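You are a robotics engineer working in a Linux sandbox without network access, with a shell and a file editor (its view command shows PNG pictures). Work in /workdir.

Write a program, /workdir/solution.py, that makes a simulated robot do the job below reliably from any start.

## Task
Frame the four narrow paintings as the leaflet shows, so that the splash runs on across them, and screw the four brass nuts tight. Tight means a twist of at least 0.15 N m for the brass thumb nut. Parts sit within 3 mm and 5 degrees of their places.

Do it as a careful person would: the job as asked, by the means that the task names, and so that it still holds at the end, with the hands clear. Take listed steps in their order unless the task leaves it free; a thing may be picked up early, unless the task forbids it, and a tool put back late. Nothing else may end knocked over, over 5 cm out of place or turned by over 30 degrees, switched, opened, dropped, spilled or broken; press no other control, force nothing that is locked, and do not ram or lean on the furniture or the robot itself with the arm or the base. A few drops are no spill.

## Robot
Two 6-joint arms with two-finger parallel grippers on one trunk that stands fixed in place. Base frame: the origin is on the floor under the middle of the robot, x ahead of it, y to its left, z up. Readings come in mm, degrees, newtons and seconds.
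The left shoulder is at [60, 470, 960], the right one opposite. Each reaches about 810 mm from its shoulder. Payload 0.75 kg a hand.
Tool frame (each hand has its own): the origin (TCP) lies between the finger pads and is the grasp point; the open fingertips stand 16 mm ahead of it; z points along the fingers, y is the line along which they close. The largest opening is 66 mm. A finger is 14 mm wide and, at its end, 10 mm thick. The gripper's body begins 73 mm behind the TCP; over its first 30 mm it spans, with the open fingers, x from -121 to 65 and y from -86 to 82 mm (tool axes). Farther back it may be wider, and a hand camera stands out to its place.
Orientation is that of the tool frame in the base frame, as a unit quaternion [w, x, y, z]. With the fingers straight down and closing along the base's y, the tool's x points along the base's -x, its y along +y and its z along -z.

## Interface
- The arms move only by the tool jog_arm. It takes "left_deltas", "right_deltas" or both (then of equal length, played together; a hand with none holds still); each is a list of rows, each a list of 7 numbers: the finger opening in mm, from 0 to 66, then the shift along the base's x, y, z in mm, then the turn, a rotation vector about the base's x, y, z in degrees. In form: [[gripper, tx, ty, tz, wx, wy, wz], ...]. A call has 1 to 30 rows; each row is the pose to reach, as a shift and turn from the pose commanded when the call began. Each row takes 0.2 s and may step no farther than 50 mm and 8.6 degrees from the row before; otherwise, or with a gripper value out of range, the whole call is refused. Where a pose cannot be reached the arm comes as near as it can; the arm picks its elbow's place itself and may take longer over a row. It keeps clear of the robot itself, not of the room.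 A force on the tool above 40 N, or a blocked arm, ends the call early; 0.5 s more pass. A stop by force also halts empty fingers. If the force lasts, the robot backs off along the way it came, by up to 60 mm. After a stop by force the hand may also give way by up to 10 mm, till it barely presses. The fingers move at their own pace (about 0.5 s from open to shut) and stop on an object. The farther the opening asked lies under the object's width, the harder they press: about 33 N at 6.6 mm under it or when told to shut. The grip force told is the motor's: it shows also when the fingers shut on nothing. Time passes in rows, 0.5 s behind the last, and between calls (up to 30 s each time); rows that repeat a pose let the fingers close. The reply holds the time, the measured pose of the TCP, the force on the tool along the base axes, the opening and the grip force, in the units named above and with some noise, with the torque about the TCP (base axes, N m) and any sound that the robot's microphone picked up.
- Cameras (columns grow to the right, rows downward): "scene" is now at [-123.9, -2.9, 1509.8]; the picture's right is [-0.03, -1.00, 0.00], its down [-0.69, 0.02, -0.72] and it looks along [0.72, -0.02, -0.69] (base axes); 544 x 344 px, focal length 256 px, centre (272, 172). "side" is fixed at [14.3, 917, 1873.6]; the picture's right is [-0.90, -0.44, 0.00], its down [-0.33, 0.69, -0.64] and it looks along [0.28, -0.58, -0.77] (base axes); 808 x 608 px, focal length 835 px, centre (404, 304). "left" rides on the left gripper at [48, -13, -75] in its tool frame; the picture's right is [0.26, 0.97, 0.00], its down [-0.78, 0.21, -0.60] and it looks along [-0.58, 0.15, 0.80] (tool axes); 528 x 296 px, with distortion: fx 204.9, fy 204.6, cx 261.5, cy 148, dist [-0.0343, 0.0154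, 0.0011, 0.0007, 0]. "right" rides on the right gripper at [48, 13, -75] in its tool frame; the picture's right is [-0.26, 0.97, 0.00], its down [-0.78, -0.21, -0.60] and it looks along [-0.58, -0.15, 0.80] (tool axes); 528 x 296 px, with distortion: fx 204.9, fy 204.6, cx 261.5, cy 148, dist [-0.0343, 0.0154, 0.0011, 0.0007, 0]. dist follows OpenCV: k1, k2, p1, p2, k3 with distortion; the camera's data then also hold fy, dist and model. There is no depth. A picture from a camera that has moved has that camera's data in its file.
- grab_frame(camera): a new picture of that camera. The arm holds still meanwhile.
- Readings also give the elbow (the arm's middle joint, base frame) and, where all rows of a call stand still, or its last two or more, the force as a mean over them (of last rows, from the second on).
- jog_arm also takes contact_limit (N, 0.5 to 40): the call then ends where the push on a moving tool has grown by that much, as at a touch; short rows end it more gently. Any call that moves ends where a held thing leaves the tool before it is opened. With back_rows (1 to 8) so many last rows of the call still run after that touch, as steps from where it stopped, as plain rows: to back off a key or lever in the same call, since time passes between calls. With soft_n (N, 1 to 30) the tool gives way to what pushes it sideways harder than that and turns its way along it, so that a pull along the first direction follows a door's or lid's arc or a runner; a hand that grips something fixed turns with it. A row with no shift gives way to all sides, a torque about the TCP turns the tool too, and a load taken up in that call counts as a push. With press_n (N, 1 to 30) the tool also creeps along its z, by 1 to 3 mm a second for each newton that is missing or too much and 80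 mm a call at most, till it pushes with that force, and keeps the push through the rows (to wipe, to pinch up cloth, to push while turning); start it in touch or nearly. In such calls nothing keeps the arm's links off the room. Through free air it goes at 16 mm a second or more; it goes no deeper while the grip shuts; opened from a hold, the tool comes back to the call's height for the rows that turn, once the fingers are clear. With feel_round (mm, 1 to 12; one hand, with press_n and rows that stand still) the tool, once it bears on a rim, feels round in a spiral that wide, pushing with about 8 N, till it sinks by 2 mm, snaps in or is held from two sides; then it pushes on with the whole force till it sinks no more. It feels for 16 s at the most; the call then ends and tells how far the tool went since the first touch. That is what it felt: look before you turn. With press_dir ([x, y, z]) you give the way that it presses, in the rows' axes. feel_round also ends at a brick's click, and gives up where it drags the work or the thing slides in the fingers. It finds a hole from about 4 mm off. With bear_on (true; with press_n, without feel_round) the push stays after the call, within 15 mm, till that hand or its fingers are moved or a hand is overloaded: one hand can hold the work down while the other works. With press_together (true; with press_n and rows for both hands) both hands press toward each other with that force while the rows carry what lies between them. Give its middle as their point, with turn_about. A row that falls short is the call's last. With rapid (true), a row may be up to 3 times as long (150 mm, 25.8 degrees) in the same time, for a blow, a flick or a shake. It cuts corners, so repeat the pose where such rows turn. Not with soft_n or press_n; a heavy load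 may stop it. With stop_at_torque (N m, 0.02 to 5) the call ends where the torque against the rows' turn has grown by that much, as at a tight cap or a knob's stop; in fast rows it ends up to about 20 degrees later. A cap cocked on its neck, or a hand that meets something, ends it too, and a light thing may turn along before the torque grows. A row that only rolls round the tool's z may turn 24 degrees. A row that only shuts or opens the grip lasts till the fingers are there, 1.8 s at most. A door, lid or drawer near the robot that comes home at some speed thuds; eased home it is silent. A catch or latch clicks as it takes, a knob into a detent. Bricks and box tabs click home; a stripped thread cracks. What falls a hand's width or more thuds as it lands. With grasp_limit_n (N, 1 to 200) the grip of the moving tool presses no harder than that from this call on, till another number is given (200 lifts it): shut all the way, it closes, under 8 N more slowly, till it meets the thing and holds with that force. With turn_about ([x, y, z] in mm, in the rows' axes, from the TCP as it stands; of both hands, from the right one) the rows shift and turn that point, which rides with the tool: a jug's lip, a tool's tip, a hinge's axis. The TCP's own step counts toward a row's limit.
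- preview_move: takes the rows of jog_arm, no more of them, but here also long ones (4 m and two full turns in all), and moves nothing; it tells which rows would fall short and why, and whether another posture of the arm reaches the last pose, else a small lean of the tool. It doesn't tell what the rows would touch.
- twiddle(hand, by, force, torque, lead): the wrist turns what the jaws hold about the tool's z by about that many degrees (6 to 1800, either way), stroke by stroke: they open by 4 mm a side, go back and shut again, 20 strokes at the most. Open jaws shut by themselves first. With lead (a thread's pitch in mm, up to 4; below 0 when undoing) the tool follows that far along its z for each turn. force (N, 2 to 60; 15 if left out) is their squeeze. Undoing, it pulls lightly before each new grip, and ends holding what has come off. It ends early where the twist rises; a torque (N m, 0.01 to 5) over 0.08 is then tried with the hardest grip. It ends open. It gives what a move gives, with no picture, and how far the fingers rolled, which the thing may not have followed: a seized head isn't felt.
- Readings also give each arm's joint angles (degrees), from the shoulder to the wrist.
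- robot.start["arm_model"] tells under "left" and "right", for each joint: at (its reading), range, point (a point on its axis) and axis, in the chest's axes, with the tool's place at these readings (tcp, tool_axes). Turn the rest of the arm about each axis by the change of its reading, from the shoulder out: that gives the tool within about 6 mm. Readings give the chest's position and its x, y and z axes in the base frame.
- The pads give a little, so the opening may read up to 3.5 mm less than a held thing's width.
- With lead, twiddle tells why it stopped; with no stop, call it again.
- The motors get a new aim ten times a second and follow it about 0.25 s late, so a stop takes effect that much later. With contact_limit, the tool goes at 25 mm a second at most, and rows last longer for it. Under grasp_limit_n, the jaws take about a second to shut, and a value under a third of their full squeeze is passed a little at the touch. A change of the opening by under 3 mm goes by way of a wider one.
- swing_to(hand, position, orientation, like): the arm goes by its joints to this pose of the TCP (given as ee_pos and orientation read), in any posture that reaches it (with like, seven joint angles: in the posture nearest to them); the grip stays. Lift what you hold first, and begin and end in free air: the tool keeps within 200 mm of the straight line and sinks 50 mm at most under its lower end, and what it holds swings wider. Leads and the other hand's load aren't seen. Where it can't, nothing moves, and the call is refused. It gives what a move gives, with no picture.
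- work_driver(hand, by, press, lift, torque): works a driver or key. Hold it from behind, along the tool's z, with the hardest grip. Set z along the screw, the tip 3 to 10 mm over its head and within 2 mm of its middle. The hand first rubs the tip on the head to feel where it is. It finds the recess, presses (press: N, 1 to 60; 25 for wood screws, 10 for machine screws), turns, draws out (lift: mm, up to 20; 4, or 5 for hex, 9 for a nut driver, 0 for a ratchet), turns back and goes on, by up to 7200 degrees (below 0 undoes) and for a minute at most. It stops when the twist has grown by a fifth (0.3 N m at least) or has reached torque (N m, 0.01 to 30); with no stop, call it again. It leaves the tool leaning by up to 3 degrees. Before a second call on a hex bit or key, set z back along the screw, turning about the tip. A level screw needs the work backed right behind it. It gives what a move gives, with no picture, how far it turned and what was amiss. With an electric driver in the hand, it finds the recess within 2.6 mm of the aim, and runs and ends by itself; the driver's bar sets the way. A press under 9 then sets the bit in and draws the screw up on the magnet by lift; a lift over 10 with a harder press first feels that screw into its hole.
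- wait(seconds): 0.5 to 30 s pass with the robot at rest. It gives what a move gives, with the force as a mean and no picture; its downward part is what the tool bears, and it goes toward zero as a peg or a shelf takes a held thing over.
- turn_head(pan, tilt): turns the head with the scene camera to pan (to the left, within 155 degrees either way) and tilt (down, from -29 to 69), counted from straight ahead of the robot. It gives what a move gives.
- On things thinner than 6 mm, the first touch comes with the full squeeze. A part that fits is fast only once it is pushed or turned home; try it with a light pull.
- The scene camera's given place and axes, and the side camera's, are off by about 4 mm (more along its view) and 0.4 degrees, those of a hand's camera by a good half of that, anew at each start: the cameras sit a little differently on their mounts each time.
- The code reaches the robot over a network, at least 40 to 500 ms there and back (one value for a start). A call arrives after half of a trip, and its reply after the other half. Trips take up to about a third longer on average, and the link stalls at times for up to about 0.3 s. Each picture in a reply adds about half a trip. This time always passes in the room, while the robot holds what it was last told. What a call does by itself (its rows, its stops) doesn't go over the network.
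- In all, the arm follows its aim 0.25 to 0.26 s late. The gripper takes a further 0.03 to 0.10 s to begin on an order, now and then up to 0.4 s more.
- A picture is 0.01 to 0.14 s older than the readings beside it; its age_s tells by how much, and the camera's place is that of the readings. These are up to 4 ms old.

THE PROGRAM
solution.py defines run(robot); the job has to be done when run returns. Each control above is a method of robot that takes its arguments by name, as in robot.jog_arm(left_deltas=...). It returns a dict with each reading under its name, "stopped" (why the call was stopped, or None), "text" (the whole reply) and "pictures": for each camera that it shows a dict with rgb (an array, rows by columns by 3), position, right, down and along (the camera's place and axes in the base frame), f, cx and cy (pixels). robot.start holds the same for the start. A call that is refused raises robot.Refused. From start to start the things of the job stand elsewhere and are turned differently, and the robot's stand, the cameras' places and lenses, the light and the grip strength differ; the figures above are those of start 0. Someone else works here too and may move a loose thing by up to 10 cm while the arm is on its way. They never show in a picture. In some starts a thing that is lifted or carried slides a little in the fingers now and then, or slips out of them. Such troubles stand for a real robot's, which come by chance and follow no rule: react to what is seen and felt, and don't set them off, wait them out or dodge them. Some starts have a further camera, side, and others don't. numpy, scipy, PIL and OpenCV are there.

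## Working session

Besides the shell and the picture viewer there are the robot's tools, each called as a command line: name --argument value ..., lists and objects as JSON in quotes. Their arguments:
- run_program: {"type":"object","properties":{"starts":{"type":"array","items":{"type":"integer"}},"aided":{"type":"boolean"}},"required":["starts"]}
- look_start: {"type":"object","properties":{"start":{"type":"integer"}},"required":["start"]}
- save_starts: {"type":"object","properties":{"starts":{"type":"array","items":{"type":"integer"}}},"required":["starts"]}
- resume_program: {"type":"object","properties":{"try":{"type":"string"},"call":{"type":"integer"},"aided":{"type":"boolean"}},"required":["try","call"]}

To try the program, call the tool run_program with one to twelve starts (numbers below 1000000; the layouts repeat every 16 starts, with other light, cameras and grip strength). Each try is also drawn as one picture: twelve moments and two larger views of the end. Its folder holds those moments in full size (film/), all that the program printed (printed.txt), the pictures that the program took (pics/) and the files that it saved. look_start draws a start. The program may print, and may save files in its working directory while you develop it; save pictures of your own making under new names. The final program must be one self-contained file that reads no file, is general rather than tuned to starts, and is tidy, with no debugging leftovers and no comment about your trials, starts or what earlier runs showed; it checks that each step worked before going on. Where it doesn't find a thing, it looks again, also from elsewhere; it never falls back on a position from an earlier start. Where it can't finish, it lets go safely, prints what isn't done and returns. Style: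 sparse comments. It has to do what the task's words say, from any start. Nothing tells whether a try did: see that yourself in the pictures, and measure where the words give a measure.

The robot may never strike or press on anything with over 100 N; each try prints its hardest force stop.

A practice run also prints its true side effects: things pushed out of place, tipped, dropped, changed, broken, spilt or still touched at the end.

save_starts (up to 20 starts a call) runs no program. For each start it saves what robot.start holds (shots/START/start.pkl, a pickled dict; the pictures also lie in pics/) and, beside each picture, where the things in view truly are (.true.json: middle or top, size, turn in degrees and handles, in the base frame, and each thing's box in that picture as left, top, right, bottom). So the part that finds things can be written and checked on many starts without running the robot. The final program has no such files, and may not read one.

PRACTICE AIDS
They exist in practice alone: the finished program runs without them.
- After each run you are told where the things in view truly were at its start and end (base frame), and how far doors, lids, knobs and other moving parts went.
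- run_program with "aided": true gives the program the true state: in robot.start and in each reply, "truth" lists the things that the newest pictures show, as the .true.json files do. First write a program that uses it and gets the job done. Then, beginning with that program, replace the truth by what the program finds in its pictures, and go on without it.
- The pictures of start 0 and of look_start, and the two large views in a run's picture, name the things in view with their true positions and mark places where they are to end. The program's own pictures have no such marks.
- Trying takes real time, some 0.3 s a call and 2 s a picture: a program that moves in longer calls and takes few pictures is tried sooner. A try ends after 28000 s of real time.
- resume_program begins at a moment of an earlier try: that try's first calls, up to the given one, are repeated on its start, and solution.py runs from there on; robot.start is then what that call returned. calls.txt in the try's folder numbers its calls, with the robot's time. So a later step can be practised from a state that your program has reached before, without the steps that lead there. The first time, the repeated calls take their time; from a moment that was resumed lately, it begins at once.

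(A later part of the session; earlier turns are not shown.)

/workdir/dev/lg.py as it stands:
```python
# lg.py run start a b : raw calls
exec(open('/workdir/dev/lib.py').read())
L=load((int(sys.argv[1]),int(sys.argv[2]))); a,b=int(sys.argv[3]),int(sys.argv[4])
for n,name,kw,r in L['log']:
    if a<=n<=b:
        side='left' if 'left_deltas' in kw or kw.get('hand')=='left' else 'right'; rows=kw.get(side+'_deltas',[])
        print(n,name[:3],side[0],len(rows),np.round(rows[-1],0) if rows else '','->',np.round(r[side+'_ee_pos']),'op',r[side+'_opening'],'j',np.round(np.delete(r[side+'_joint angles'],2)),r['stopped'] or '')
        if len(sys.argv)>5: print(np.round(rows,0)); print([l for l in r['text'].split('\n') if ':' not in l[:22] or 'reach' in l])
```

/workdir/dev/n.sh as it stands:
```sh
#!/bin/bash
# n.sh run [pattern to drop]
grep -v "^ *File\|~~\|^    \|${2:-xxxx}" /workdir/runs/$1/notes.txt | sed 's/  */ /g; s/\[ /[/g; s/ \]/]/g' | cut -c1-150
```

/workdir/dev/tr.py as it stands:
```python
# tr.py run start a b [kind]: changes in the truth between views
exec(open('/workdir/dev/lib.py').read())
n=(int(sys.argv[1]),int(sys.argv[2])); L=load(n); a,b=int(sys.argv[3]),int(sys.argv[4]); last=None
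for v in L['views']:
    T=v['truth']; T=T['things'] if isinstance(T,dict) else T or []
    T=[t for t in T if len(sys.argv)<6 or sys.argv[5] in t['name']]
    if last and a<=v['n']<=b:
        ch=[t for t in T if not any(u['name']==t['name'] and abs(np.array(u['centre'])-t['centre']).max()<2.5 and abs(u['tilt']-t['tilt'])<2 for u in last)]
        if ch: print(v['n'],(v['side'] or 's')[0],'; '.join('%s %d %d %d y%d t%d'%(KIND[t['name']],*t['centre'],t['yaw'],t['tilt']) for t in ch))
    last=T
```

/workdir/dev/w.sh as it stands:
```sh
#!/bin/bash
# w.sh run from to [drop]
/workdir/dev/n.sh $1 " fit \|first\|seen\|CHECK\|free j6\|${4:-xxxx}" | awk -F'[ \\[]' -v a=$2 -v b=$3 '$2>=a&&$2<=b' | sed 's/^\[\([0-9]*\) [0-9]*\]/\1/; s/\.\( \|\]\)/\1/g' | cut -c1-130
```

```bash
cd /workdir; cat dev/src/30_arm.py; cat dev/src/50_plan.py
```

```text
# ---------------------------------------------------------------- the arms

DOWN = pose(turn=(0, 180, 0))
UPPER_ARM, FOREARM, HAND = np.array([59.55, 0, 300]), 300, 199.7
REACH = 598
JOINT_RANGE = np.array([(-170, -100, 15, -100, 15, -170), (170, 69.5, 172, 100, 122, 170)])
MOUNT = {'left': pose((47.67, -12.68, -75), (-31.18, -23.98, 72.42)),
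         'right': pose((47.67, 12.68, -75), (-25.71, -33.37, 100.78))}
# Doubt about the joint zeros, the arm's stand (shift, turn) and the camera's mount (shift, turn).
DOUBT = np.array([0.7, 0.7, 0.7, 3.5, 3.5, 3.5, 10, 10, 6, 0.4, 0.4, 0.7, 3, 2, 3, 0.25, 0.25, 0.25])


def orientation(quaternion):
    w, x, y, z = quaternion
    return Rotation.from_quat([x, y, z, w]).as_rotvec(degrees=True)


class Arm:
    """One arm. `error` maps its readings to true poses; `aim` is the commanded joint angles."""

    def __init__(self, robot, side):
        self.robot, self.side = robot, side
        self.sign = 1 if side == 'left' else -1
        self.shoulder = np.array([60, 470 * self.sign, 960.0])
        self.rest = flat(250, 570 * self.sign, 960) @ DOWN
        self.error = np.zeros(len(DOUBT))
        self.grip = 66
        self.take(robot.start)
        self.aim = None

    def chain(self, q):
        s = self.sign
        return (pose(self.shoulder, (0, 0, -s * q[0])) @ pose(turn=(0, q[1], 0))
                @ pose(UPPER_ARM, (0, q[2] - 90, 0)) @ pose((FOREARM, 0, 0), (-s * q[3], 0, 0))
                @ pose(turn=(0, q[4], 0)) @ pose(turn=(-s * q[5], 0, 0)) @ pose((HAND, 0, 0), (0, 90, 0)))

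    def unchain(self, T):
        x, y, z, tcp = np.moveaxis(T[..., :3, :], (-1, -2), (0, 1))
        wrist = ((tcp - HAND * z).T - self.shoulder).T
        a, b = np.linalg.norm(UPPER_ARM), FOREARM
        d = np.minimum(np.linalg.norm(wrist, axis=0), a + b - 0.5)
        bend = np.arctan2(UPPER_ARM[0], UPPER_ARM[2])
        pan = np.arctan2(wrist[1], wrist[0])
        rise = np.arctan2(wrist[2], np.hypot(*wrist[:2])) + np.arccos((a * a + d * d - b * b) / (2 * a * d))
        elbow = np.pi - np.arccos((a * a + b * b - d * d) / (2 * a * b)) + bend
        dip = elbow - rise - bend
        ahead = np.array([np.cos(pan) * np.cos(dip), np.sin(pan) * np.cos(dip), -np.sin(dip)])
        beside = np.array([-np.sin(pan), np.cos(pan), 0 * pan])
        roll = np.arctan2((beside * z).sum(0), -(np.cross(ahead, beside, axis=0) * z).sum(0))
        pitch = np.arccos(np.clip((ahead * z).sum(0), -1, 1))
        spin = np.arctan2((ahead * y).sum(0), -(ahead * x).sum(0))
        s = self.sign
        return np.degrees(np.stack([-s * pan, np.pi / 2 - rise - bend, elbow, -s * roll, pitch, -s * spin], -1))

    def stand(self, error):
        return pose(self.shoulder + error[6:9], error[9:12]) @ pose(-self.shoulder)

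    def tool_at(self, q, error):
        return self.stand(error) @ self.chain(q + error[:6])

    def camera_at(self, q, error):
        return self.tool_at(q, error) @ turned(moved(MOUNT[self.side], error[12:15]), error[15:])

    @property
    def tool(self):
        return self.tool_at(self.q, self.error)

    def joints(self, T):
        return self.unchain(inv(self.stand(self.error)) @ T) - self.error[:6]

    def stretch(self, T):
        """How far the wrist is from the shoulder; it counts more where the upper arm gets no lower."""
        wrist = T[..., :3, 3] - HAND * T[..., :3, 2] - self.shoulder - self.error[6:9]
        radius, height = np.hypot(wrist[..., 0], wrist[..., 1]), wrist[..., 2]
        return np.maximum(np.hypot(radius, height), np.hypot(np.maximum(radius - 300, 0), height - 58) + 298)

    def reaches(self, T):
        q = self.joints(T)
        return (self.stretch(T) <= REACH) & ((q > JOINT_RANGE[0]) & (q < JOINT_RANGE[1])).all(-1)

    def within_reach(self, T):
        """T, drawn level toward the shoulder as far as need be."""
        back = np.r_[unit((self.shoulder - T[:3, 3] + HAND * T[:3, 2])[:2]), 0]
        for _ in range(200):
            if self.stretch(T) <= REACH:
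                break
            T = moved(T, 2 * back)
        return T

    def take(self, reply):
        """Takes in a reply; the rounded joint angles and tool pose together give finer angles."""
        coarse = np.delete(reply[self.side + '_joint angles'], 2)
        read = pose(reply[self.side + '_ee_pos'], orientation(reply[self.side + '_orientation']))
        scale = np.array([0.1, 0.1, 0.1, 0.05, 0.05, 0.05])
        miss = lambda q: np.r_[gap(read, self.chain(q)) / scale, (q - coarse) / 0.04]
        slopes = np.transpose([miss(coarse + d) - miss(coarse) for d in 0.01 * np.eye(6)]) / 0.01
        self.q = coarse - np.linalg.lstsq(slopes, miss(coarse), rcond=None)[0]
        self.opening = reply[self.side + '_opening']
        self.reply = reply

    def play(self, q):
        """Where gravity leaves each joint from its aim, and how far friction holds it either way."""
        radius = np.hypot(*(apply(self.chain(q), (0, 0, -HAND)) - self.shoulder)[:2]) - 280
        low = np.array([-0.18, radius / 700, -0.2, -0.25, -0.25, -0.28])
        high = np.array([0.18, 1.7 + radius / 225, 0.88, 0.25, 0.25, 0.28])
        return (low + high) / 2, (high - low) / 2

    def jog(self, rows, aim, **options):
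        """Plays the rows, which end at the aim; tells whether they ran to their end."""
        self.take(self.robot.jog_arm(**{self.side + '_deltas': np.array(rows, float).tolist()}, **options))
        stopped = self.reply['stopped'] or 'out of reach' in self.reply['text'] and 'fell short'
        self.aim = self.q - self.play(self.q)[0] if stopped else aim
        if stopped and 'torque grew' not in stopped:
            raise Trouble(f'the {self.side} arm {stopped}')
        return not stopped

    def send(self, aims):
        while aims:
            start, rows = self.chain(self.aim), []
            for q in aims[:30]:
                T = self.chain(q)
                if rows and abs(q - self.aim).max() > 110:
                    break
                rows.append((self.grip, *(T - start)[:3, 3], *rotvec(T @ inv(start))))
            self.jog(rows, aims[len(rows) - 1], rapid=True)
            aims = aims[len(rows):]

    def roll(self, angle, step, openings=None, **options):
        """Turns the last joint alone; openings are those for the way and for its end."""
        turn, axis = self.sign * (self.aim[5] - angle), self.chain(self.aim)[:3, 2]
        turns = np.linspace(0, turn, int(np.ceil(abs(turn) / step)) + 1)
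        way, self.grip = openings or (self.grip, self.grip)
        rows = [(way, 0, 0, 0, *a * axis) for a in (*turns, turn)] + [(self.grip, 0, 0, 0, *turn * axis)]
        return self.jog(rows, np.r_[self.aim[:5], angle], **options)

    def path(self, start, goal, step):
        """Joint angles along the straight line between two postures, turning about the vertical."""
        A, B = self.tool_at(start, self.error), self.tool_at(goal, self.error)
        yaw = self.sign * (goal - start) @ (-1, 0, 0, 0, 0, 1)
        yaw += rotvec(pose(turn=(0, 0, -yaw)) @ B @ inv(A))[2]
        shift, lean = (B - A)[:3, 3], rotvec(pose(turn=(0, 0, -yaw)) @ B @ inv(A))
        least = max(np.linalg.norm(shift) / step, (abs(goal - start) / (6, 6, 9, 10, 10, 14)).max(), 2)
        for count in itertools.count(int(np.ceil(least))):
            route = [start]
            for t in np.arange(1, count) / count:
                t *= 1.5 - 0.5 * t * t
                q = self.joints(self.within_reach(moved(turned(turned(A, t * lean), (0, 0, t * yaw)), t * shift)))
                q[5] += 360 * np.round((route[-1][5] - q[5]) / 360)
                route.append(np.clip(q, *JOINT_RANGE))
            route.append(goal)
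            turns = [np.linalg.norm(gap(self.chain(a), self.chain(b))[3:]) for a, b in zip(route, route[1:])]
            if max(turns) < 22 or count > 60:
                return route[1:]

    def follow(self, route, pressing=False):
        """Goes through the postures, aiming off against gravity and friction."""
        aims, last, way = [], self.q, np.zeros(6)
        for q in route + route[-1:]:
            going = abs(q - last) > 0.06
            way, last = np.where(going, np.sign(q - last), way), np.where(going, q, last)
            way[1] = 1 if pressing else way[1]
            sag, friction = self.play(q)
            aims.append(q - sag + way * friction)
        self.send(aims + [route[-1] - sag])

    def move(self, *poses, step=40):
        postures = [self.q] + [np.clip(self.joints(T), *JOINT_RANGE) for T in poses]
        self.follow([q for a, b in zip(postures, postures[1:]) for q in self.path(a, b, step)])

    def settle(self, T, points, tolerance):
        """Nudges the joints till the points (in the tool's frame) are where T has them, in plan."""
        for _ in range(5):
            miss = (apply(self.tool, points) - apply(T, points))[:, :2]
            if np.linalg.norm(miss, axis=1).max() < tolerance:
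                return
            self.follow([self.joints(moved(T, (0, 0, np.clip(self.tool[2, 3] - T[2, 3], -1, 3))))])

    def feel(self, start, end, radius, sweep):
        """Sinks slowly from start to end while the light wrist joints alone circle and yaw."""
        way, route = gap(start, end), []
        for t in np.arange(1, 29) / 28:
            wrist = start @ pose(t * way[:3], t * way[3:]) @ pose((0, 0, -HAND))
            size, phase = (0.5 + t) * (t < 1), 8 * np.pi * t
            lean = np.r_[np.degrees(radius / HAND) * np.array([np.cos(phase), np.sin(phase)]), sweep * np.sin(0.75 * phase)]
            route.append(self.joints(turned(wrist, size * lean) @ pose((0, 0, HAND))))
        self.follow(route, pressing=True)

    def swing(self, T):
        """Goes by the joints, in free air; after it the commanded pose is known exactly."""
        q = self.joints(T)
        aim = q - self.play(q)[0]
        goal = self.chain(aim)
        x, y, z, w = Rotation.from_matrix(goal[:3, :3]).as_quat()
        self.take(self.robot.swing_to(hand=self.side, position=goal[:3, 3].tolist(),
                                      orientation=[float(v) for v in (w, x, y, z)],
                                      like=np.insert(aim, 2, 0).tolist()))
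        self.aim = aim

    def set_grip(self, opening):
        self.grip = opening
        self.send([self.aim] * 2)

    def look(self, margin=4):
        view = View(self.robot.grab_frame(camera=self.side)['pictures'][self.side],
                    self.camera_at(self.q, self.error))
        if margin is not None:
            view.cover_fingers(self.tool, self.opening, margin)
        return view


# ---------------------------------------------------------------- planning

@dataclass
class Hold:
    """How a part may be held."""
    depth: float  # how deep the fingertips go
    offsets: tuple  # where along the part, the best place first
    spares: tuple  # places that only serve to set it down elsewhere
    roll: float  # by how much the fingers may be rolled against it
    turns: tuple  # turns of the part that leave it the same


HOLDS = {
    'block': Hold(11, (27, 0, -15), (50,), 12, (0, 180)),
    'painting': Hold(12, (37, 15, -10), (58,), 10, (0,)),
    'long rail': Hold(12, (114,), (80, 45, 10), 15, (0, 180)),
    'short rail': Hold(12, (68,), (40, 10), 15, (0, 180)),
    'nut': Hold(13, (0,), (), 12, range(0, 360, 15)),
    'fallen block': Hold(12, (0, 27), (), 10, (0,)),
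    'fallen long rail': Hold(9, (10, 45, 80, 114), (), 10, (0,)),
    'fallen short rail': Hold(9, (10, 40, 68), (), 10, (0,)),
    'fallen nut': Hold(17, (0,), (), 24, (0,)),
    'upturned block': Hold(8, (0, 27), (), 12, (0, 180)),
    'upturned long rail': Hold(12, (10, 45, 80, 114), (), 15, (0, 180)),
    'upturned short rail': Hold(12, (10, 40, 68), (), 15, (0, 180)),
    'upturned nut': Hold(13, (0,), (), 12, range(0, 360, 15)),
}
PITCHES = (0, 10, 20, 28, 35, 42, -10, -20, -28)


def tilts(part):
    """The turns, with their costs, that take a part past its balance so that it tips onto its next side."""
    if part.name == 'nut':
        return [((0, -70, 0), 0), ((0, -58, 0), 12)]
    return [((-55, 0, 0), 0), ((-52, 0, 0), 15)] if part.shape.width > part.shape.height else [((-47, 0, 0), 0)]


@functools.cache
def grasps(kind):
    """Poses of the tool in the part's frame, their costs, and which of them are spare ones."""
    hold, rows = HOLDS[kind], []
    for yaw, offset, pitch in itertools.product((0, 180)[:1 + (len(hold.turns) == 1)], hold.offsets + hold.spares, PITCHES):
        tip = SHAPES[kind].height - hold.depth + 5 * abs(np.sin(np.radians(pitch)))
        middle = 0 if kind == 'nut' and not pitch else 3.6
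        tool = flat(0, 0, tip, yaw) @ DOWN @ pose((offset, 0, 0), (0, -pitch, 0)) @ pose((-middle, 0, -15.7))
        rows.append((tool, abs(offset - hold.offsets[0]) / 30, offset in hold.spares))
    return tuple(map(np.array, zip(*rows)))


def rolled(kind, roll):
    """The pose in which a part ends, in its own frame, when rolled fingers shut on it."""
    if kind == 'fallen nut':
        middle, rise = SHAPES[kind].height / 2, 0
    else:
        middle = SHAPES[kind].height - HOLDS[kind].depth / 2
        rise = SHAPES[kind].width / 2 * abs(np.sin(np.radians(roll)))
    return pose((0, 0, middle + rise), (roll, 0, 0)) @ pose((0, 0, -middle))


def hand_points(opening, tips=1):
    """Points on the fingers, whose tips count as so thick, and on the gripper's body, in the tool's frame."""
    fingers = [(3.6 + a * (5 + 0.23 * d), side * (opening / 2 + b * max(tips, 1 + 0.41 * d)), 15.7 - d)
               for d in (0, 8, 18, 30, 45, 60) for a in (-1, 1) for b in (0, 1) for side in (-1, 1)]
    body = [(x, side * np.interp(x, (-121, -35, 35, 65, 75), (25, 86, 86, 25, 0)), -73)
            for x in (-121, -78, -35, 0, 35, 50, 65, 75) for side in (-1, 1)]
    return np.array(fingers + body)


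@dataclass
class Move:
    """One part to be carried: the grasp, and the part's poses as it is taken and as it is left."""
    part: Part
    arm: Arm
    grasp: np.ndarray
    turn: float
    roll: float
    goal: np.ndarray
    cost: float
    final: bool = False
    origin: tuple = None  # the part's state and pose before, while it can be laid back

    @property
    def shove(self):
        """How the opened fingers go to push a tilted part over."""
        return 32 * unit(self.goal[:3, 2] * (1, 1, 0)) * (tilt_of(self.goal) > 40 and self.part.name != 'nut')

    @property
    def taking(self):
        """The tool's pose on the part where that lies now."""
        return self.part.pose @ flat(0, 0, 0, self.turn) @ rolled(self.part.kind, self.roll) @ self.grasp

    def carried(self, T):
        """The tool's pose T, pitched so that a rail's far end may droop without touching anything."""
        if 'rail' not in self.part.kind:
            return T
        far = -self.grasp[0, :3] * np.sign(self.grasp[0, 0])
        pitch = 10 - np.degrees(np.arcsin(T[2, :3] @ far))
        return raised(T @ pose(turn=(0, -pitch, 0)), 0.7 * max(pitch, 0))


def lookout(arm, part, tool):
    """A pose, turned like the tool's, with the hand's camera above the part's near end."""
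    T = flat(*part.pose[:3, 3], yaw_of(tool @ DOWN)) @ DOWN
    T = T @ pose((max(part.shape.length / 2 - 15, 25), 0, -part.shape.height))
    leans = (leaning(arm, T, lean) @ pose((0, 0, -105)) for lean in range(0, 31, 5))
    return arm.within_reach(min(leans, key=lambda T: max(arm.stretch(T), REACH - 5)))


class Planner:
    """Finds the way of one part to its seat: directly, or by a place where it is taken anew."""

    def __init__(self, arms, bench, board, part, solids, whim):
        self.arms, self.bench, self.board, self.part, self.kind = arms, bench, board, part, part.kind
        self.solids = solids
        self.whims = whim * np.random.default_rng(whim).random(len(grasps(self.kind)[0]))

    def room(self, tools, opening, tips=8):
        """The least distance of the hand from anything else, for each of the tool poses."""
        slim, points = ((hand_points(opening, t) @ tools[:, :3, :3].swapaxes(1, 2) + tools[:, None, :3, 3]).reshape(-1, 3)
                        for t in (1, tips))
        body = np.tile(hand_points(opening)[:, 2] < -70, len(tools))
        room = np.minimum(slim[:, 2] - self.bench.height(slim) + np.where(body, -1, 3), self.bench.clearance(slim) - 15)
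        for shape, T in self.solids:
            near = np.linalg.norm(points - T[:3, 3], axis=1) < np.hypot(shape.length, shape.width) / 2 + 50
            room[near] = np.minimum(room[near], distance_to(shape.boxes, apply(inv(T), points[near])) - 15 * body[near])
        return room.reshape(len(tools), -1).min(1)

    def efforts(self, arm, T, taking):
        """For each grasp the least cost of having the part at T, and the turn and roll for that."""
        hold = HOLDS[self.kind]
        rolls = hold.roll * np.array([0, 0.5, -0.5, 1, -1] if taking else [0])
        ways = np.array(list(itertools.product(hold.turns if tilt_of(T) < 40 else (0,), rolls)))
        poses = np.array([T @ flat(0, 0, 0, turn) @ rolled(self.kind, roll) @ grasps(self.kind)[0] for turn, roll in ways])
        pitch, roll = (np.degrees(np.arcsin(np.clip(-poses[..., 2, n], -1, 1))) for n in (0, 1))
        costs = ((1.5 if self.kind == 'nut' else 0.5) * ((pitch / 20) ** 2 + (pitch / 35) ** 8) + abs(roll) / 10
                 + abs(ways[:, 1:]) / 4 + 6 * ramp(arm.stretch(poses), 555, REACH) ** 2 + (arm.joints(poses)[..., 5] / 170) ** 2)
        able = arm.reaches(poses) & (arm.stretch(poses) < REACH - 2) & (pitch > -31) & (pitch < 46) & (poses[..., 2, 2] < 0)
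        costs[~able] = np.inf
        if able.any():
            room = self.room(poses[able], SHAPES[self.kind].width + 4)
            wedged = taking and self.room(poses[able], SHAPES[self.kind].width, tips=1) > -1
            costs[able] += np.where(room > 0.5, 2 * ramp(room, 8 if taking else 6, 0), np.where(wedged, 16 - room, np.inf))
        return costs.min(0), ways[costs.argmin(0)]

    def carry(self, arm, start, goal, final):
        """The cheapest move from the start's efforts to the goal, or None."""
        tools, costs, spare = grasps(self.kind)
        (taking, ways), (leaving, turns) = start, self.efforts(arm, goal, False)
        costs = np.where(spare & final, np.inf, costs + self.whims + taking + leaving)
        best = costs.argmin()
        if np.isfinite(costs[best]):
            return Move(self.part, arm, tools[best], *ways[best], goal @ flat(0, 0, 0, turns[best, 0]), costs[best], final)

    def direct(self, start, seat):
        moves = [self.carry(arm, self.efforts(arm, start, True), seat, True) for arm in self.arms]
        return min(filter(None, moves), key=lambda move: move.cost, default=None)

    def resting(self, T):
        """T at the height at which the part would lie firmly there, or None."""
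        plan = plan_points(self.kind) * (1.6 if self.kind == 'nut' else 1)
        points = apply(T, plan)
        ground, inside = self.bench.height(points), self.bench.inside_mat(points)
        near, under = np.where(inside > -5, MAT_TOP, ground) * 1.0, np.where(inside > 4, ground, TABLE_TOP) * 1.0
        for shape, X in self.solids:
            for box in shape.boxes:
                outside = distance_to(box[None, :, :2], apply(inv(X), points)[:, :2])
                near[outside < 8] = np.maximum(near[outside < 8], X[2, 3] + box[1, 2])
                under[outside < -2] = np.maximum(under[outside < -2], X[2, 3] + box[1, 2])
        bearing = plan[under > near.max() - 1.5, :2] / (SHAPES[self.kind].length, SHAPES[self.kind].width)
        corners = all((bearing * corner > 0.2).all(1).any() for corner in itertools.product((-1, 1), repeat=2))
        if len(bearing) == len(plan) if self.kind == 'nut' else corners:
            return flat(*T[:2, 3], near.max(), yaw_of(T))

    def stages(self):
        """Places on the board that both arms reach, the nearest first."""
        yaws = {'nut': [0], 'painting': [0, 90, 180, 270]}.get(self.kind, [0, 90])
        places = [self.board @ flat(x, y, 0, yaw) for x, y, yaw in grid(span(75, 15), span(130, 6.5), yaws)]
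        return sorted(places, key=lambda T: max(np.linalg.norm((T[:3, 3] - arm.shoulder)[:2]) for arm in self.arms))

    def by_stage(self, seat, places):
        starts = [(arm, self.efforts(arm, self.part.pose, True)) for arm in self.arms]
        starts = [(arm, start) for arm, start in starts if np.isfinite(start[0]).any()]
        found = []
        for T in itertools.islice(filter(lambda T: T is not None, map(self.resting, places)), 40 * bool(starts)):
            moves = [move for arm, start in starts if (move := self.carry(arm, start, T, False))]
            onward = moves and self.direct(T, seat)
            if onward:
                found.append(min(moves, key=lambda move: move.cost))
                found[-1].cost += onward.cost + 8
            if len(found) == 6:
                break
        return min(found, key=lambda move: move.cost, default=None)

    def is_free(self, T):
        """Whether the part has flat ground at T, with room to tip over."""
        points = apply(T, plan_points(self.kind))
        inside = self.bench.inside_mat(points)
        return (inside.min() > 0 and np.median(inside) > 30 and self.bench.clearance(points).min() > 60
                and all(distance_to(shape.boxes, apply(inv(X), points)).min() > 30 for shape, X in self.solids))

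    def tipping(self):
        """The move that tips a fallen or upturned part onto its next side, or at least brings it near."""
        middle, moves = pose((0, 0, SHAPES[self.kind].height / 2)), []
        places = self.bench.ground(self.bench.mat + [[40], [-30]], 30)
        for arm in self.arms:
            start = self.efforts(arm, self.part.pose, True)
            handy = sorted(places, key=lambda place: np.linalg.norm(place[:2] - (420, 330 * arm.sign)))[:220]
            free = filter(self.is_free, (flat(*place, yaw) for place in handy for yaw in range(0, 360, 30)))
            for T in itertools.islice(free, 400 * np.isfinite(start[0]).any()):
                nearer = [((0, 0, 0), 40)] * bool(np.linalg.norm((T - self.part.pose)[:2, 3]) > 100)
                for turn, cost in tilts(self.part) + nearer:
                    goal = T @ middle @ pose(turn=turn) @ inv(middle)
                    goal = raised(goal, T[2, 3] - apply(goal, SHAPES[self.kind].corners)[:, 2].min())
                    move = self.carry(arm, start, goal, False)
                    if move and self.room(raised(moved(move.goal @ move.grasp, move.shove), 2)[None], 30)[0] > 0:
                        move.cost += cost
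                        moves.append(move)
                if sum(move.arm is arm and move.cost < 12 for move in moves) > 9:
                    break
        return min(moves, key=lambda move: move.cost, default=None)
```

```bash
cd /workdir; dev/w.sh runs/030_start97 50 150 2>&1 | cut -c1-200 | head -70; python dev/tr.py 030 97 50 150 nut 2>&1 | head -60
```

```text
grep: /workdir/runs/runs/030_start97/notes.txt: No such file or directory
59 l nut 501 141 836 y-103 t0
70 l nut 499 145 792 y-131 t10
72 l nut 500 145 802 y-131 t10
74 l nut 498 145 847 y-99 t10
83 l nut 500 146 790 y-128 t27
85 l nut 500 146 799 y-128 t27
87 l nut 494 147 846 y-95 t26
100 l nut 500 146 790 y-130 t36
102 l nut 501 146 799 y-130 t36
104 l nut 494 149 852 y-97 t35
113 l nut 502 145 790 y-129 t34
115 l nut 503 145 801 y-129 t34
117 l nut 493 148 857 y-97 t33
130 l nut 504 144 790 y-129 t33
132 l nut 504 144 798 y-128 t33
134 l nut 384 463 769 y-50 t24
137 l nut 384 464 765 y-49 t20; nut 366 472 748 y45 t0
140 l nut 391 465 771 y-49 t21
146 s nut 391 463 748 y-48 t0
```

```bash
cd /workdir; cat dev/w.sh; dev/w.sh 030_start97 50 170 2>&1 | cut -c1-200 | head -70; python dev/lg.py 030 97 56 72 | cut -c1-220; python dev/lg.py 030 97 130 146 | cut -c1-260
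```

```text
#!/bin/bash
# w.sh run from to [drop]
/workdir/dev/n.sh $1 " fit \|first\|seen\|CHECK\|free j6\|${4:-xxxx}" | awk -F'[ \\[]' -v a=$2 -v b=$3 '$2>=a&&$2<=b' | sed 's/^\[\([0-9]*\) [0-9]*\]/\1/; s/\.\( \|\]\)/\1/g' | cut -c1-130
51 face 0.93 [0.05]
51 => True nut y0 true [420 471 748] y-59 t0
51 plan nut left p0 o3 r0 c2 at [421 476 740]
53 face 0.92 [0.03]
53 => True nut y0 true [420 471 748] y-59 t0
57 grip 20.1 [-2.8 -3.2 -3]
59 stud [-0.2 -0.3]
66 rim 5.0 down 0.6
68 felt 4.1
71 pull 10.4
72 along 82.4 stayed 17.1 463
74 stud [-0.4 -0.5]
79 rim -0.1 down -1.2
81 felt 0.1
84 pull 8.4
85 along 101.2 stayed 14.7 469
87 stud [-0.7 -0.7]
96 rim -0.5 down -0.4
98 felt -0.5
101 pull 8.5
102 along 130.4 stayed 16.2 485
104 stud [-0.8 -0.3]
109 rim 2.4 down 1.8
111 felt 1.9
114 pull 10.6
115 along 132.4 stayed 21.5 489
117 stud [-1.1 -0.1]
126 rim 3.4 down 1.1
128 felt 1.1
131 pull 7.6
132 along 115.1 stayed 13.5 460
132 TROUBLE a nut does not go onto its stud
135 STOP jog_arm stopped in row 7 (left hand): the force on the tool passed its limit at 40 N (the readings are from after the sto
135 TROUBLE in withdraw the left arm stopped in row 7 (left hand): the force on the tool passed its limit at 40 N (the readings ar
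138 STOP jog_arm stopped in row 5 (left hand): the force on the tool passed its limit at 48 N (the readings are from after the sto
138 TROUBLE in withdraw the left arm stopped in row 5 (left hand): the force on the tool passed its limit at 48 N (the readings ar
141 STOP jog_arm stopped in row 6 (left hand): the force on the tool passed its limit at 42 N (the readings are from after the sto
141 TROUBLE in withdraw the left arm stopped in row 6 (left hand): the force on the tool passed its limit at 42 N (the readings ar
146 try nut [391 469 740]
148 face 0.93 [0.07]
148 => True nut y0 true [391 463 748] y-48 t0
148 plan nut left p0 o3 r0 c2 at [394 469 740]
150 face 0.94 [0.07]
150 => True nut y0 true [391 463 748] y-48 t0
150 plan nut left p0 o3 r0 c2 at [394 469 740]
152 rival fallen nut m0.29 e0.22
152 => False nut y0 true [364 473 748] y44 t0
152 plan nut left p0 o3 r0 c2 at [394 469 740]
154 face 0.79 [0.15]
154 => True nut y0 true [467 476 748] y-60 t0
154 plan nut left p0 o3 r0 c1 at [469 482 740]
156 face 0.93 [0.02]
156 => True nut y0 true [467 476 748] y-60 t0
158 grip 20.0 [0.6 0.2 -0.3]
160 stud [-0.7 -0.7]
168 rim 5.2 down 3.0
56 jog l 4 [39.  0.  0. -2.  0.  0.  0.] -> [421. 473. 762.] op 38.7 j [ -2.  26. 119.   4.  35.   1.] 
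57 jog l 2 [0. 0. 0. 0. 0. 0. 0.] -> [423. 470. 762.] op 20.1 j [ -2.  26. 119.   5.  35.   1.] 
58 jog l 13 [   0.   79. -335.  104.   -2.   -1.  -47.] -> [502. 142. 852.] op 20.1 j [35. 45. 60.  4. 74. -6.] 
60 jog l 4 [  0.   3.   7. -32.   1.   1.   1.] -> [503. 150. 818.] op 20.1 j [34. 48. 61.  4. 71. -6.] 
61 jog l 6 [  0.   0.  -0. -13.   0.  -0.   0.] -> [503. 150. 807.] op 20.1 j [34. 49. 62.  4. 69. -6.] 
62 jog l 6 [ 0. -3. -5.  7. -0.  0. -0.] -> [498. 146. 809.] op 20.1 j [35. 49. 62.  4. 70. -6.] 
63 jog l 3 [ 0.  0. -0. -2.  0. -0.  0.] -> [500. 146. 810.] op 20.1 j [35. 49. 62.  4. 70. -6.] 
64 jog l 3 [ 0. -0.  0.  0. -0.  0. -0.] -> [500. 144. 810.] op 20.1 j [35. 49. 61.  4. 70. -6.] 
65 jog l 3 [ 0. -0.  0.  0. -0.  0. -0.] -> [501. 144. 811.] op 20.1 j [35. 49. 61.  4. 70. -6.] 
66 jog l 5 [  0.   0.  -0. -10.   0.  -0.   0.] -> [501. 144. 806.] op 20.1 j [35. 49. 62.  4. 69. -6.] 
67 jog l 4 [ 0. -0.  0.  9. -0.  0. -0.] -> [500. 144. 809.] op 20.1 j [35. 49. 61.  4. 70. -6.] 
68 jog l 30 [ 0.  0. -0. -9.  0. -0.  0.] -> [501. 144. 803.] op 20.1 j [35. 49. 62.  4. 69. -6.] 
69 jog l 11 [  0.  -0.  -0.  -1.  -1.  -3. -32.] -> [500. 144. 800.] op 20.0 j [ 35.  49.  62.   4.  68. -38.] 
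71 jog l 5 [ 0. -1.  0. 10. -0. -0. -0.] -> [501. 144. 810.] op 20.0 j [ 35.  48.  62.   4.  68. -38.] 
131 jog l 5 [ 0.  0. -1. 13. -0. -0.  0.] -> [510. 149. 809.] op 19.6 j [ 29.  40.  82.  28.  44. -60.] 
133 jog l 15 [   0. -123.  324.  -47.    5.   13.   77.] -> [385. 470. 776.] op 19.6 j [ -2.  15. 136.  14.  16.  -8.] 
135 jog l 8 [  0.  -4. -20. -27.  -6.   2.  -2.] -> [394. 457. 763.] op 19.6 j [ -3.  19. 135.  34.  15. -29.] stopped in row 7 (left hand): the force on the tool passed its limit at 40 N (the readings are from after the stop); the commanded pose is now the me
136 jog l 8 [ 0. -5. 13. 10.  4.  0.  2.] -> [385. 470. 771.] op 19.6 j [ -2.  16. 136.  11.  15.  -6.] 
138 jog l 7 [  0.  -8.  -7. -29.  -2.   4.  -1.] -> [386. 470. 762.] op 19.6 j [ -2.  18. 135.  15.  16. -11.] stopped in row 5 (left hand): the force on the tool passed its limit at 48 N (the readings are from after the stop); the commanded pose is now the me
139 jog l 8 [ 0. 10.  2. 12.  1. -3.  1.] -> [392. 471. 777.] op 19.6 j [ -2.  16. 135.  11.  16.  -6.] 
141 jog l 7 [  0. -12.  -6. -29.  -2.   4.  -1.] -> [389. 470. 763.] op 19.6 j [ -2.  19. 134.  15.  16. -11.] stopped in row 6 (left hand): the force on the tool passed its limit at 42 N (the readings are from after the stop); the commanded pose is now the me
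142 jog l 2 [25.  0.  0.  0.  0.  0.  0.] -> [388. 470. 763.] op 25.1 j [ -3.  19. 134.  15.  16. -10.] 
143 jog l 4 [25. -2. -1. 21. -0.  0. -0.] -> [387. 470. 787.] op 25.1 j [ -3.  14. 134.  12.  21.  -7.] 
144 jog l 10 [  66. -140.   89.  174.    1.    9.   -2.] -> [248. 559. 963.] op 65.5 j [-29. -26. 134.   4.  71. -26.] 
145 swi l 0  -> [248. 557. 962.] op 65.5 j [-29. -26. 134.   4.  71. -26.] 
```

```bash
cd /workdir; grep -h "rim\|felt\|does not go" runs/027_*/notes.txt | awk '{print $3,$4,$5,$6,$7}' | tr '\n' ';' | cut -c1-2500; echo; cat dev/ed.py; cat dev/p_a.py; cat dev/hooks.py | head -90
```

```text
rim 6.9 down -0.3 ;felt 4.1   ;rim 6.6 down -0.0 ;felt 4.4   ;rim 7.1 down 3.1 ;rim 8.6 down 0.2 ;felt 3.4   ;TROUBLE a short rail does;rim 7.3 down 3.2 ;rim 7.3 down 2.7 ;rim 10.8 down 2.6 ;rim 10.3 down 0.6 ;felt 2.8   ;rim 5.8 down 8.7 ;rim 4.1 down -0.6 ;felt 3.2   ;rim 5.9 down 0.4 ;felt 3.5   ;rim 7.6 down 3.0 ;rim 6.5 down 0.4 ;felt 0.7   ;rim 6.2 down 0.1 ;felt 3.4   ;rim 7.2 down 3.1 ;rim 7.1 down 0.2 ;felt 4.3   ;rim 6.5 down 0.2 ;felt 3.4   ;rim 8.1 down 0.8 ;felt 4.1   ;rim 6.6 down 2.9 ;rim 7.3 down 3.1 ;rim 5.8 down 0.5 ;felt 3.3   ;rim 8.5 down -0.2 ;felt 2.7   ;rim 4.5 down 2.9 ;rim 7.6 down 2.9 ;rim 6.6 down 3.0 ;rim 7.2 down 2.7 ;rim 6.7 down 2.8 ;rim 7.9 down 0.0 ;felt 3.2   ;rim 7.1 down 2.7 ;rim 6.8 down 2.8 ;rim 7.7 down 3.2 ;rim 7.2 down 2.8 ;rim 8.2 down -0.2 ;felt 3.1   ;rim 7.6 down 1.4 ;felt 4.9   ;rim 9.6 down 0.3 ;felt 2.5   ;

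def edit(file,*pairs):
    file='/workdir/dev/'+file; s=open(file).read()
    for a,b in pairs:
        assert a in s,(file,a)
        s=s.replace(a,b)
    open(file,'w').write(s)
def between(file,a,b,new):
    file='/workdir/dev/'+file; s=open(file).read(); i=s.index(a); j=s.index(b,i) if b else len(s)
    open(file,'w').write(s[:i]+new+s[j:])
import os
CK = eval(open('/workdir/dev/ck.txt').read())
def body(robot):
    if CK: job = restore(robot, '/workdir/runs/%s/ck_%d.pkl' % CK[:2])
    else: job = Job(robot); job.prepare(); save(job, 0)
    for n, step in list(enumerate(STEPS[k] for k in ORDER))[CK[1] if CK else 0:CK[2] if CK else 99]:
        job.do(step); save(job, n + 1)
    for arm in job.arms: job.park(arm)
    job.overview()
def run(robot): dev_run(robot, body)
# ======== dev hooks (not part of the final program)
import pickle, time, traceback
np.set_printoptions(precision=2, suppress=True, linewidth=200)
LOG = []
def note(*a):
    with open('notes.txt', 'a') as f: print('[%d %.0f]' % (SPY.n, SPY.t), *a, file=f)
class Spy:
    def __init__(s, robot): s.robot, s.start, s.Refused, s.n, s.t, s.truth, s.pic = robot, robot.start, robot.Refused, 0, 0, {}, None
    def __getattr__(s, name):
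        def call(**kw):
            r = getattr(s.robot, name)(**kw); s.n += 1; s.t = r.get('time', s.t)
            if name == 'grab_frame': s.pic = r['pictures'][kw['camera']]; s.truth = r.get('truth')
            else: LOG.append((s.n, name, kw, {k: v for k, v in r.items() if k not in ('pictures', 'truth')}))
            if r.get('stopped') and 'torque grew' not in r['stopped'] or 'out of reach' in r.get('text', ''): note('STOP', name, r.get('stopped') or r['text'][:150].replace('\n', ' '))
            return r
        return call
def wrap(owner, name, after):
    old = owner[name] if isinstance(owner, dict) else getattr(owner, name)
    def new(*a, **k):
        r = old(*a, **k); after(r, *a, **k); return r
    owner.__setitem__(name, new) if isinstance(owner, dict) else setattr(owner, name, new)
VIEWS = []
def keep(view, job, arm=None, margin=4):
    view.n = SPY.n
    VIEWS.append(dict(n=SPY.n, pic={k: v for k, v in SPY.pic.items() if k != 'rgb'}, camera=view.camera.copy(), truth=SPY.truth, side=arm and arm.side,
                      tool=arm and arm.tool, opening=arm and arm.opening, q=arm and arm.q, mat=job.bench.mat, tint=job.tints[arm.side if arm else 'scene'][1], board=job.board, tag=getattr(job, 'tag', None),
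                      parts=[(p.kind, p.pose.copy(), p.state, p.panel) for p in getattr(job, 'parts', [])]))
wrap(Job, 'look', keep); wrap(Job, 'overview', keep)
FITS = []
QUIET = [0]
def keepfit(r, view, members, guess, sigma, radii=None, others=()):
    names = {id(v): k for k, v in SHAPES.items()}
    FITS.append(dict(n=SPY.n, members=[(names.get(id(s), 'tip'), p) for s, p in members], guess=guess, sigma=sigma, radii=radii, pose=r.pose, camera=view.camera.copy(),
                     others=[(names.get(id(s), 'tip'), p) for s, p in others], match=r.match, seen=r.seen))
    note('  fit', names.get(id(members[0][0]), 'tip'), 'm %.2f e %.2f n %d' % (r.match, r.ends, r.seen), 'd', gap(guess, r.pose).round(1), 'sd', (np.diag(np.linalg.inv(r.information + np.diag(1 / np.square(sigma)))) ** .5).round(1))
wrap(globals(), 'fit', keepfit)
wrap(Job, 'calibrate', lambda r, job, arm: note('cal', arm.side, arm.error))
wrap(Calibration, 'add', lambda r, c, t: note('  spread %.2f' % c.spread))
MOVES = []
wrap(Arm, 'move', lambda r, arm, *p, **k: MOVES.append(dict(n=SPY.n, side=arm.side, goal=p[-1], got=arm.tool, want=arm.joints(p[-1]), q=arm.q)))
def true_of(part):
    T = SPY.truth; T = T['things'] if isinstance(T, dict) else T or []
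    word = {'nut': 'nut', 'long rail': 'long', 'short rail': 'short', 'block': 'mounting', 'painting': 'painting'}[part.name]
    T = sorted((t for t in T if word in t['name']), key=lambda t: np.linalg.norm(np.array(t['centre']) - part.pose[:3, 3]))[:1]
    return ' '.join('%s y%d t%d' % (np.array(t['centre']).astype(int), t['yaw'], t['tilt']) for t in T)
wrap(Job, 'confirm', lambda r, job, part, *a, **k: note('  =>', r, part.kind, 'y%d' % yaw_of(part.pose), 'true', true_of(part)))
def desc(m):
    G = m.grasp; tip = apply(G, [(3.6, 0, 15.7)])[0]
    return '%s %s%s p%d o%d r%d c%.0f at %s' % (m.part.kind, m.arm.side, '' if m.final else '>(%d,%d,%d,%d)' % (*m.goal[:3, 3], yaw_of(m.goal)), round(tilt_of(G)), abs(tip[0]), m.roll, m.cost, m.part.pose[:3, 3].round())
wrap(Job, 'plan', lambda m, *a: note('plan', desc(m) if m else 'NONE'))
def truth_line(arm):
    T = SPY.grab_frame(camera=arm.side).get('truth'); T = T['things'] if isinstance(T, dict) else T or []
    near = sorted((t for t in T if 'nut' in t['name']), key=lambda t: np.linalg.norm(np.array(t['centre']) - arm.tool[:3, 3]))[:1]
    VIEWS.append(dict(n=SPY.n, pic={k: v for k, v in SPY.pic.items() if k != 'rgb'}, camera=arm.camera_at(arm.q, arm.error), truth=SPY.truth, side=arm.side, tool=arm.tool, opening=arm.opening, q=arm.q, mat=VIEWS[-1]['mat'], tint=VIEWS[-1]['tint'], board=None, parts=[]))
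    return ' '.join('%s y%d t%d' % (np.array(t['centre']).astype(int), t['yaw'], t['tilt']) for t in near + [t for t in T if 'board' in t['name']])
def rolled_note(r, arm, angle, step, **k):
    tq = arm.reply[arm.side + '_wrist_torque']; F = arm.reply[arm.side + '_contact_force']
    if 'stop_at_torque' in k: note('roll', k['stop_at_torque'], 'free' if r else 'STOPPED', 'j6 %.0f op %.1f tq %.2f F' % (arm.q[5], arm.opening, tq[2]), np.round(F), arm.tool[:3, 3].round(1), truth_line(arm) if 'stop_at_torque' in k and not r else '')
wrap(Arm, 'roll', rolled_note)
def save(job, name):
    robot, job.robot = job.robot, None
    for a in job.arms: a.robot = None
    state = dict(job.__dict__, arms=[dict(a.__dict__, reply=None) for a in job.arms], parts=[p.__dict__ for p in job.parts], bench=job.bench.origin)
    pickle.dump(state, open('ck_%s.pkl' % name, 'wb')); note('CHECKPOINT', name, 'call', SPY.n)
    job.robot = robot
    for a in job.arms: a.robot = robot
def restore(robot, file):
    job = Job(robot); state = pickle.load(open(file, 'rb'))
    for a, d in zip(job.arms, state.pop('arms')): a.__dict__.update(d); a.robot = robot
    job.parts = [Part(**d) for d in state.pop('parts')]
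    job.__dict__.update(state); job.robot = robot
    job.bench = Bench(job.bench)
    return job
def dev_run(robot, body):
    global SPY
    SPY = Spy(robot); t = time.time()
    try: body(SPY)
    except Exception: note(traceback.format_exc()); print(traceback.format_exc()[-45:].strip())
    finally:
        pickle.dump(dict(log=LOG, views=VIEWS, fits=FITS, moves=MOVES), open('log.pkl', 'wb'))
        print('calls', SPY.n, 'sim %.0f real %.0f' % (SPY.t, time.time() - t))
```

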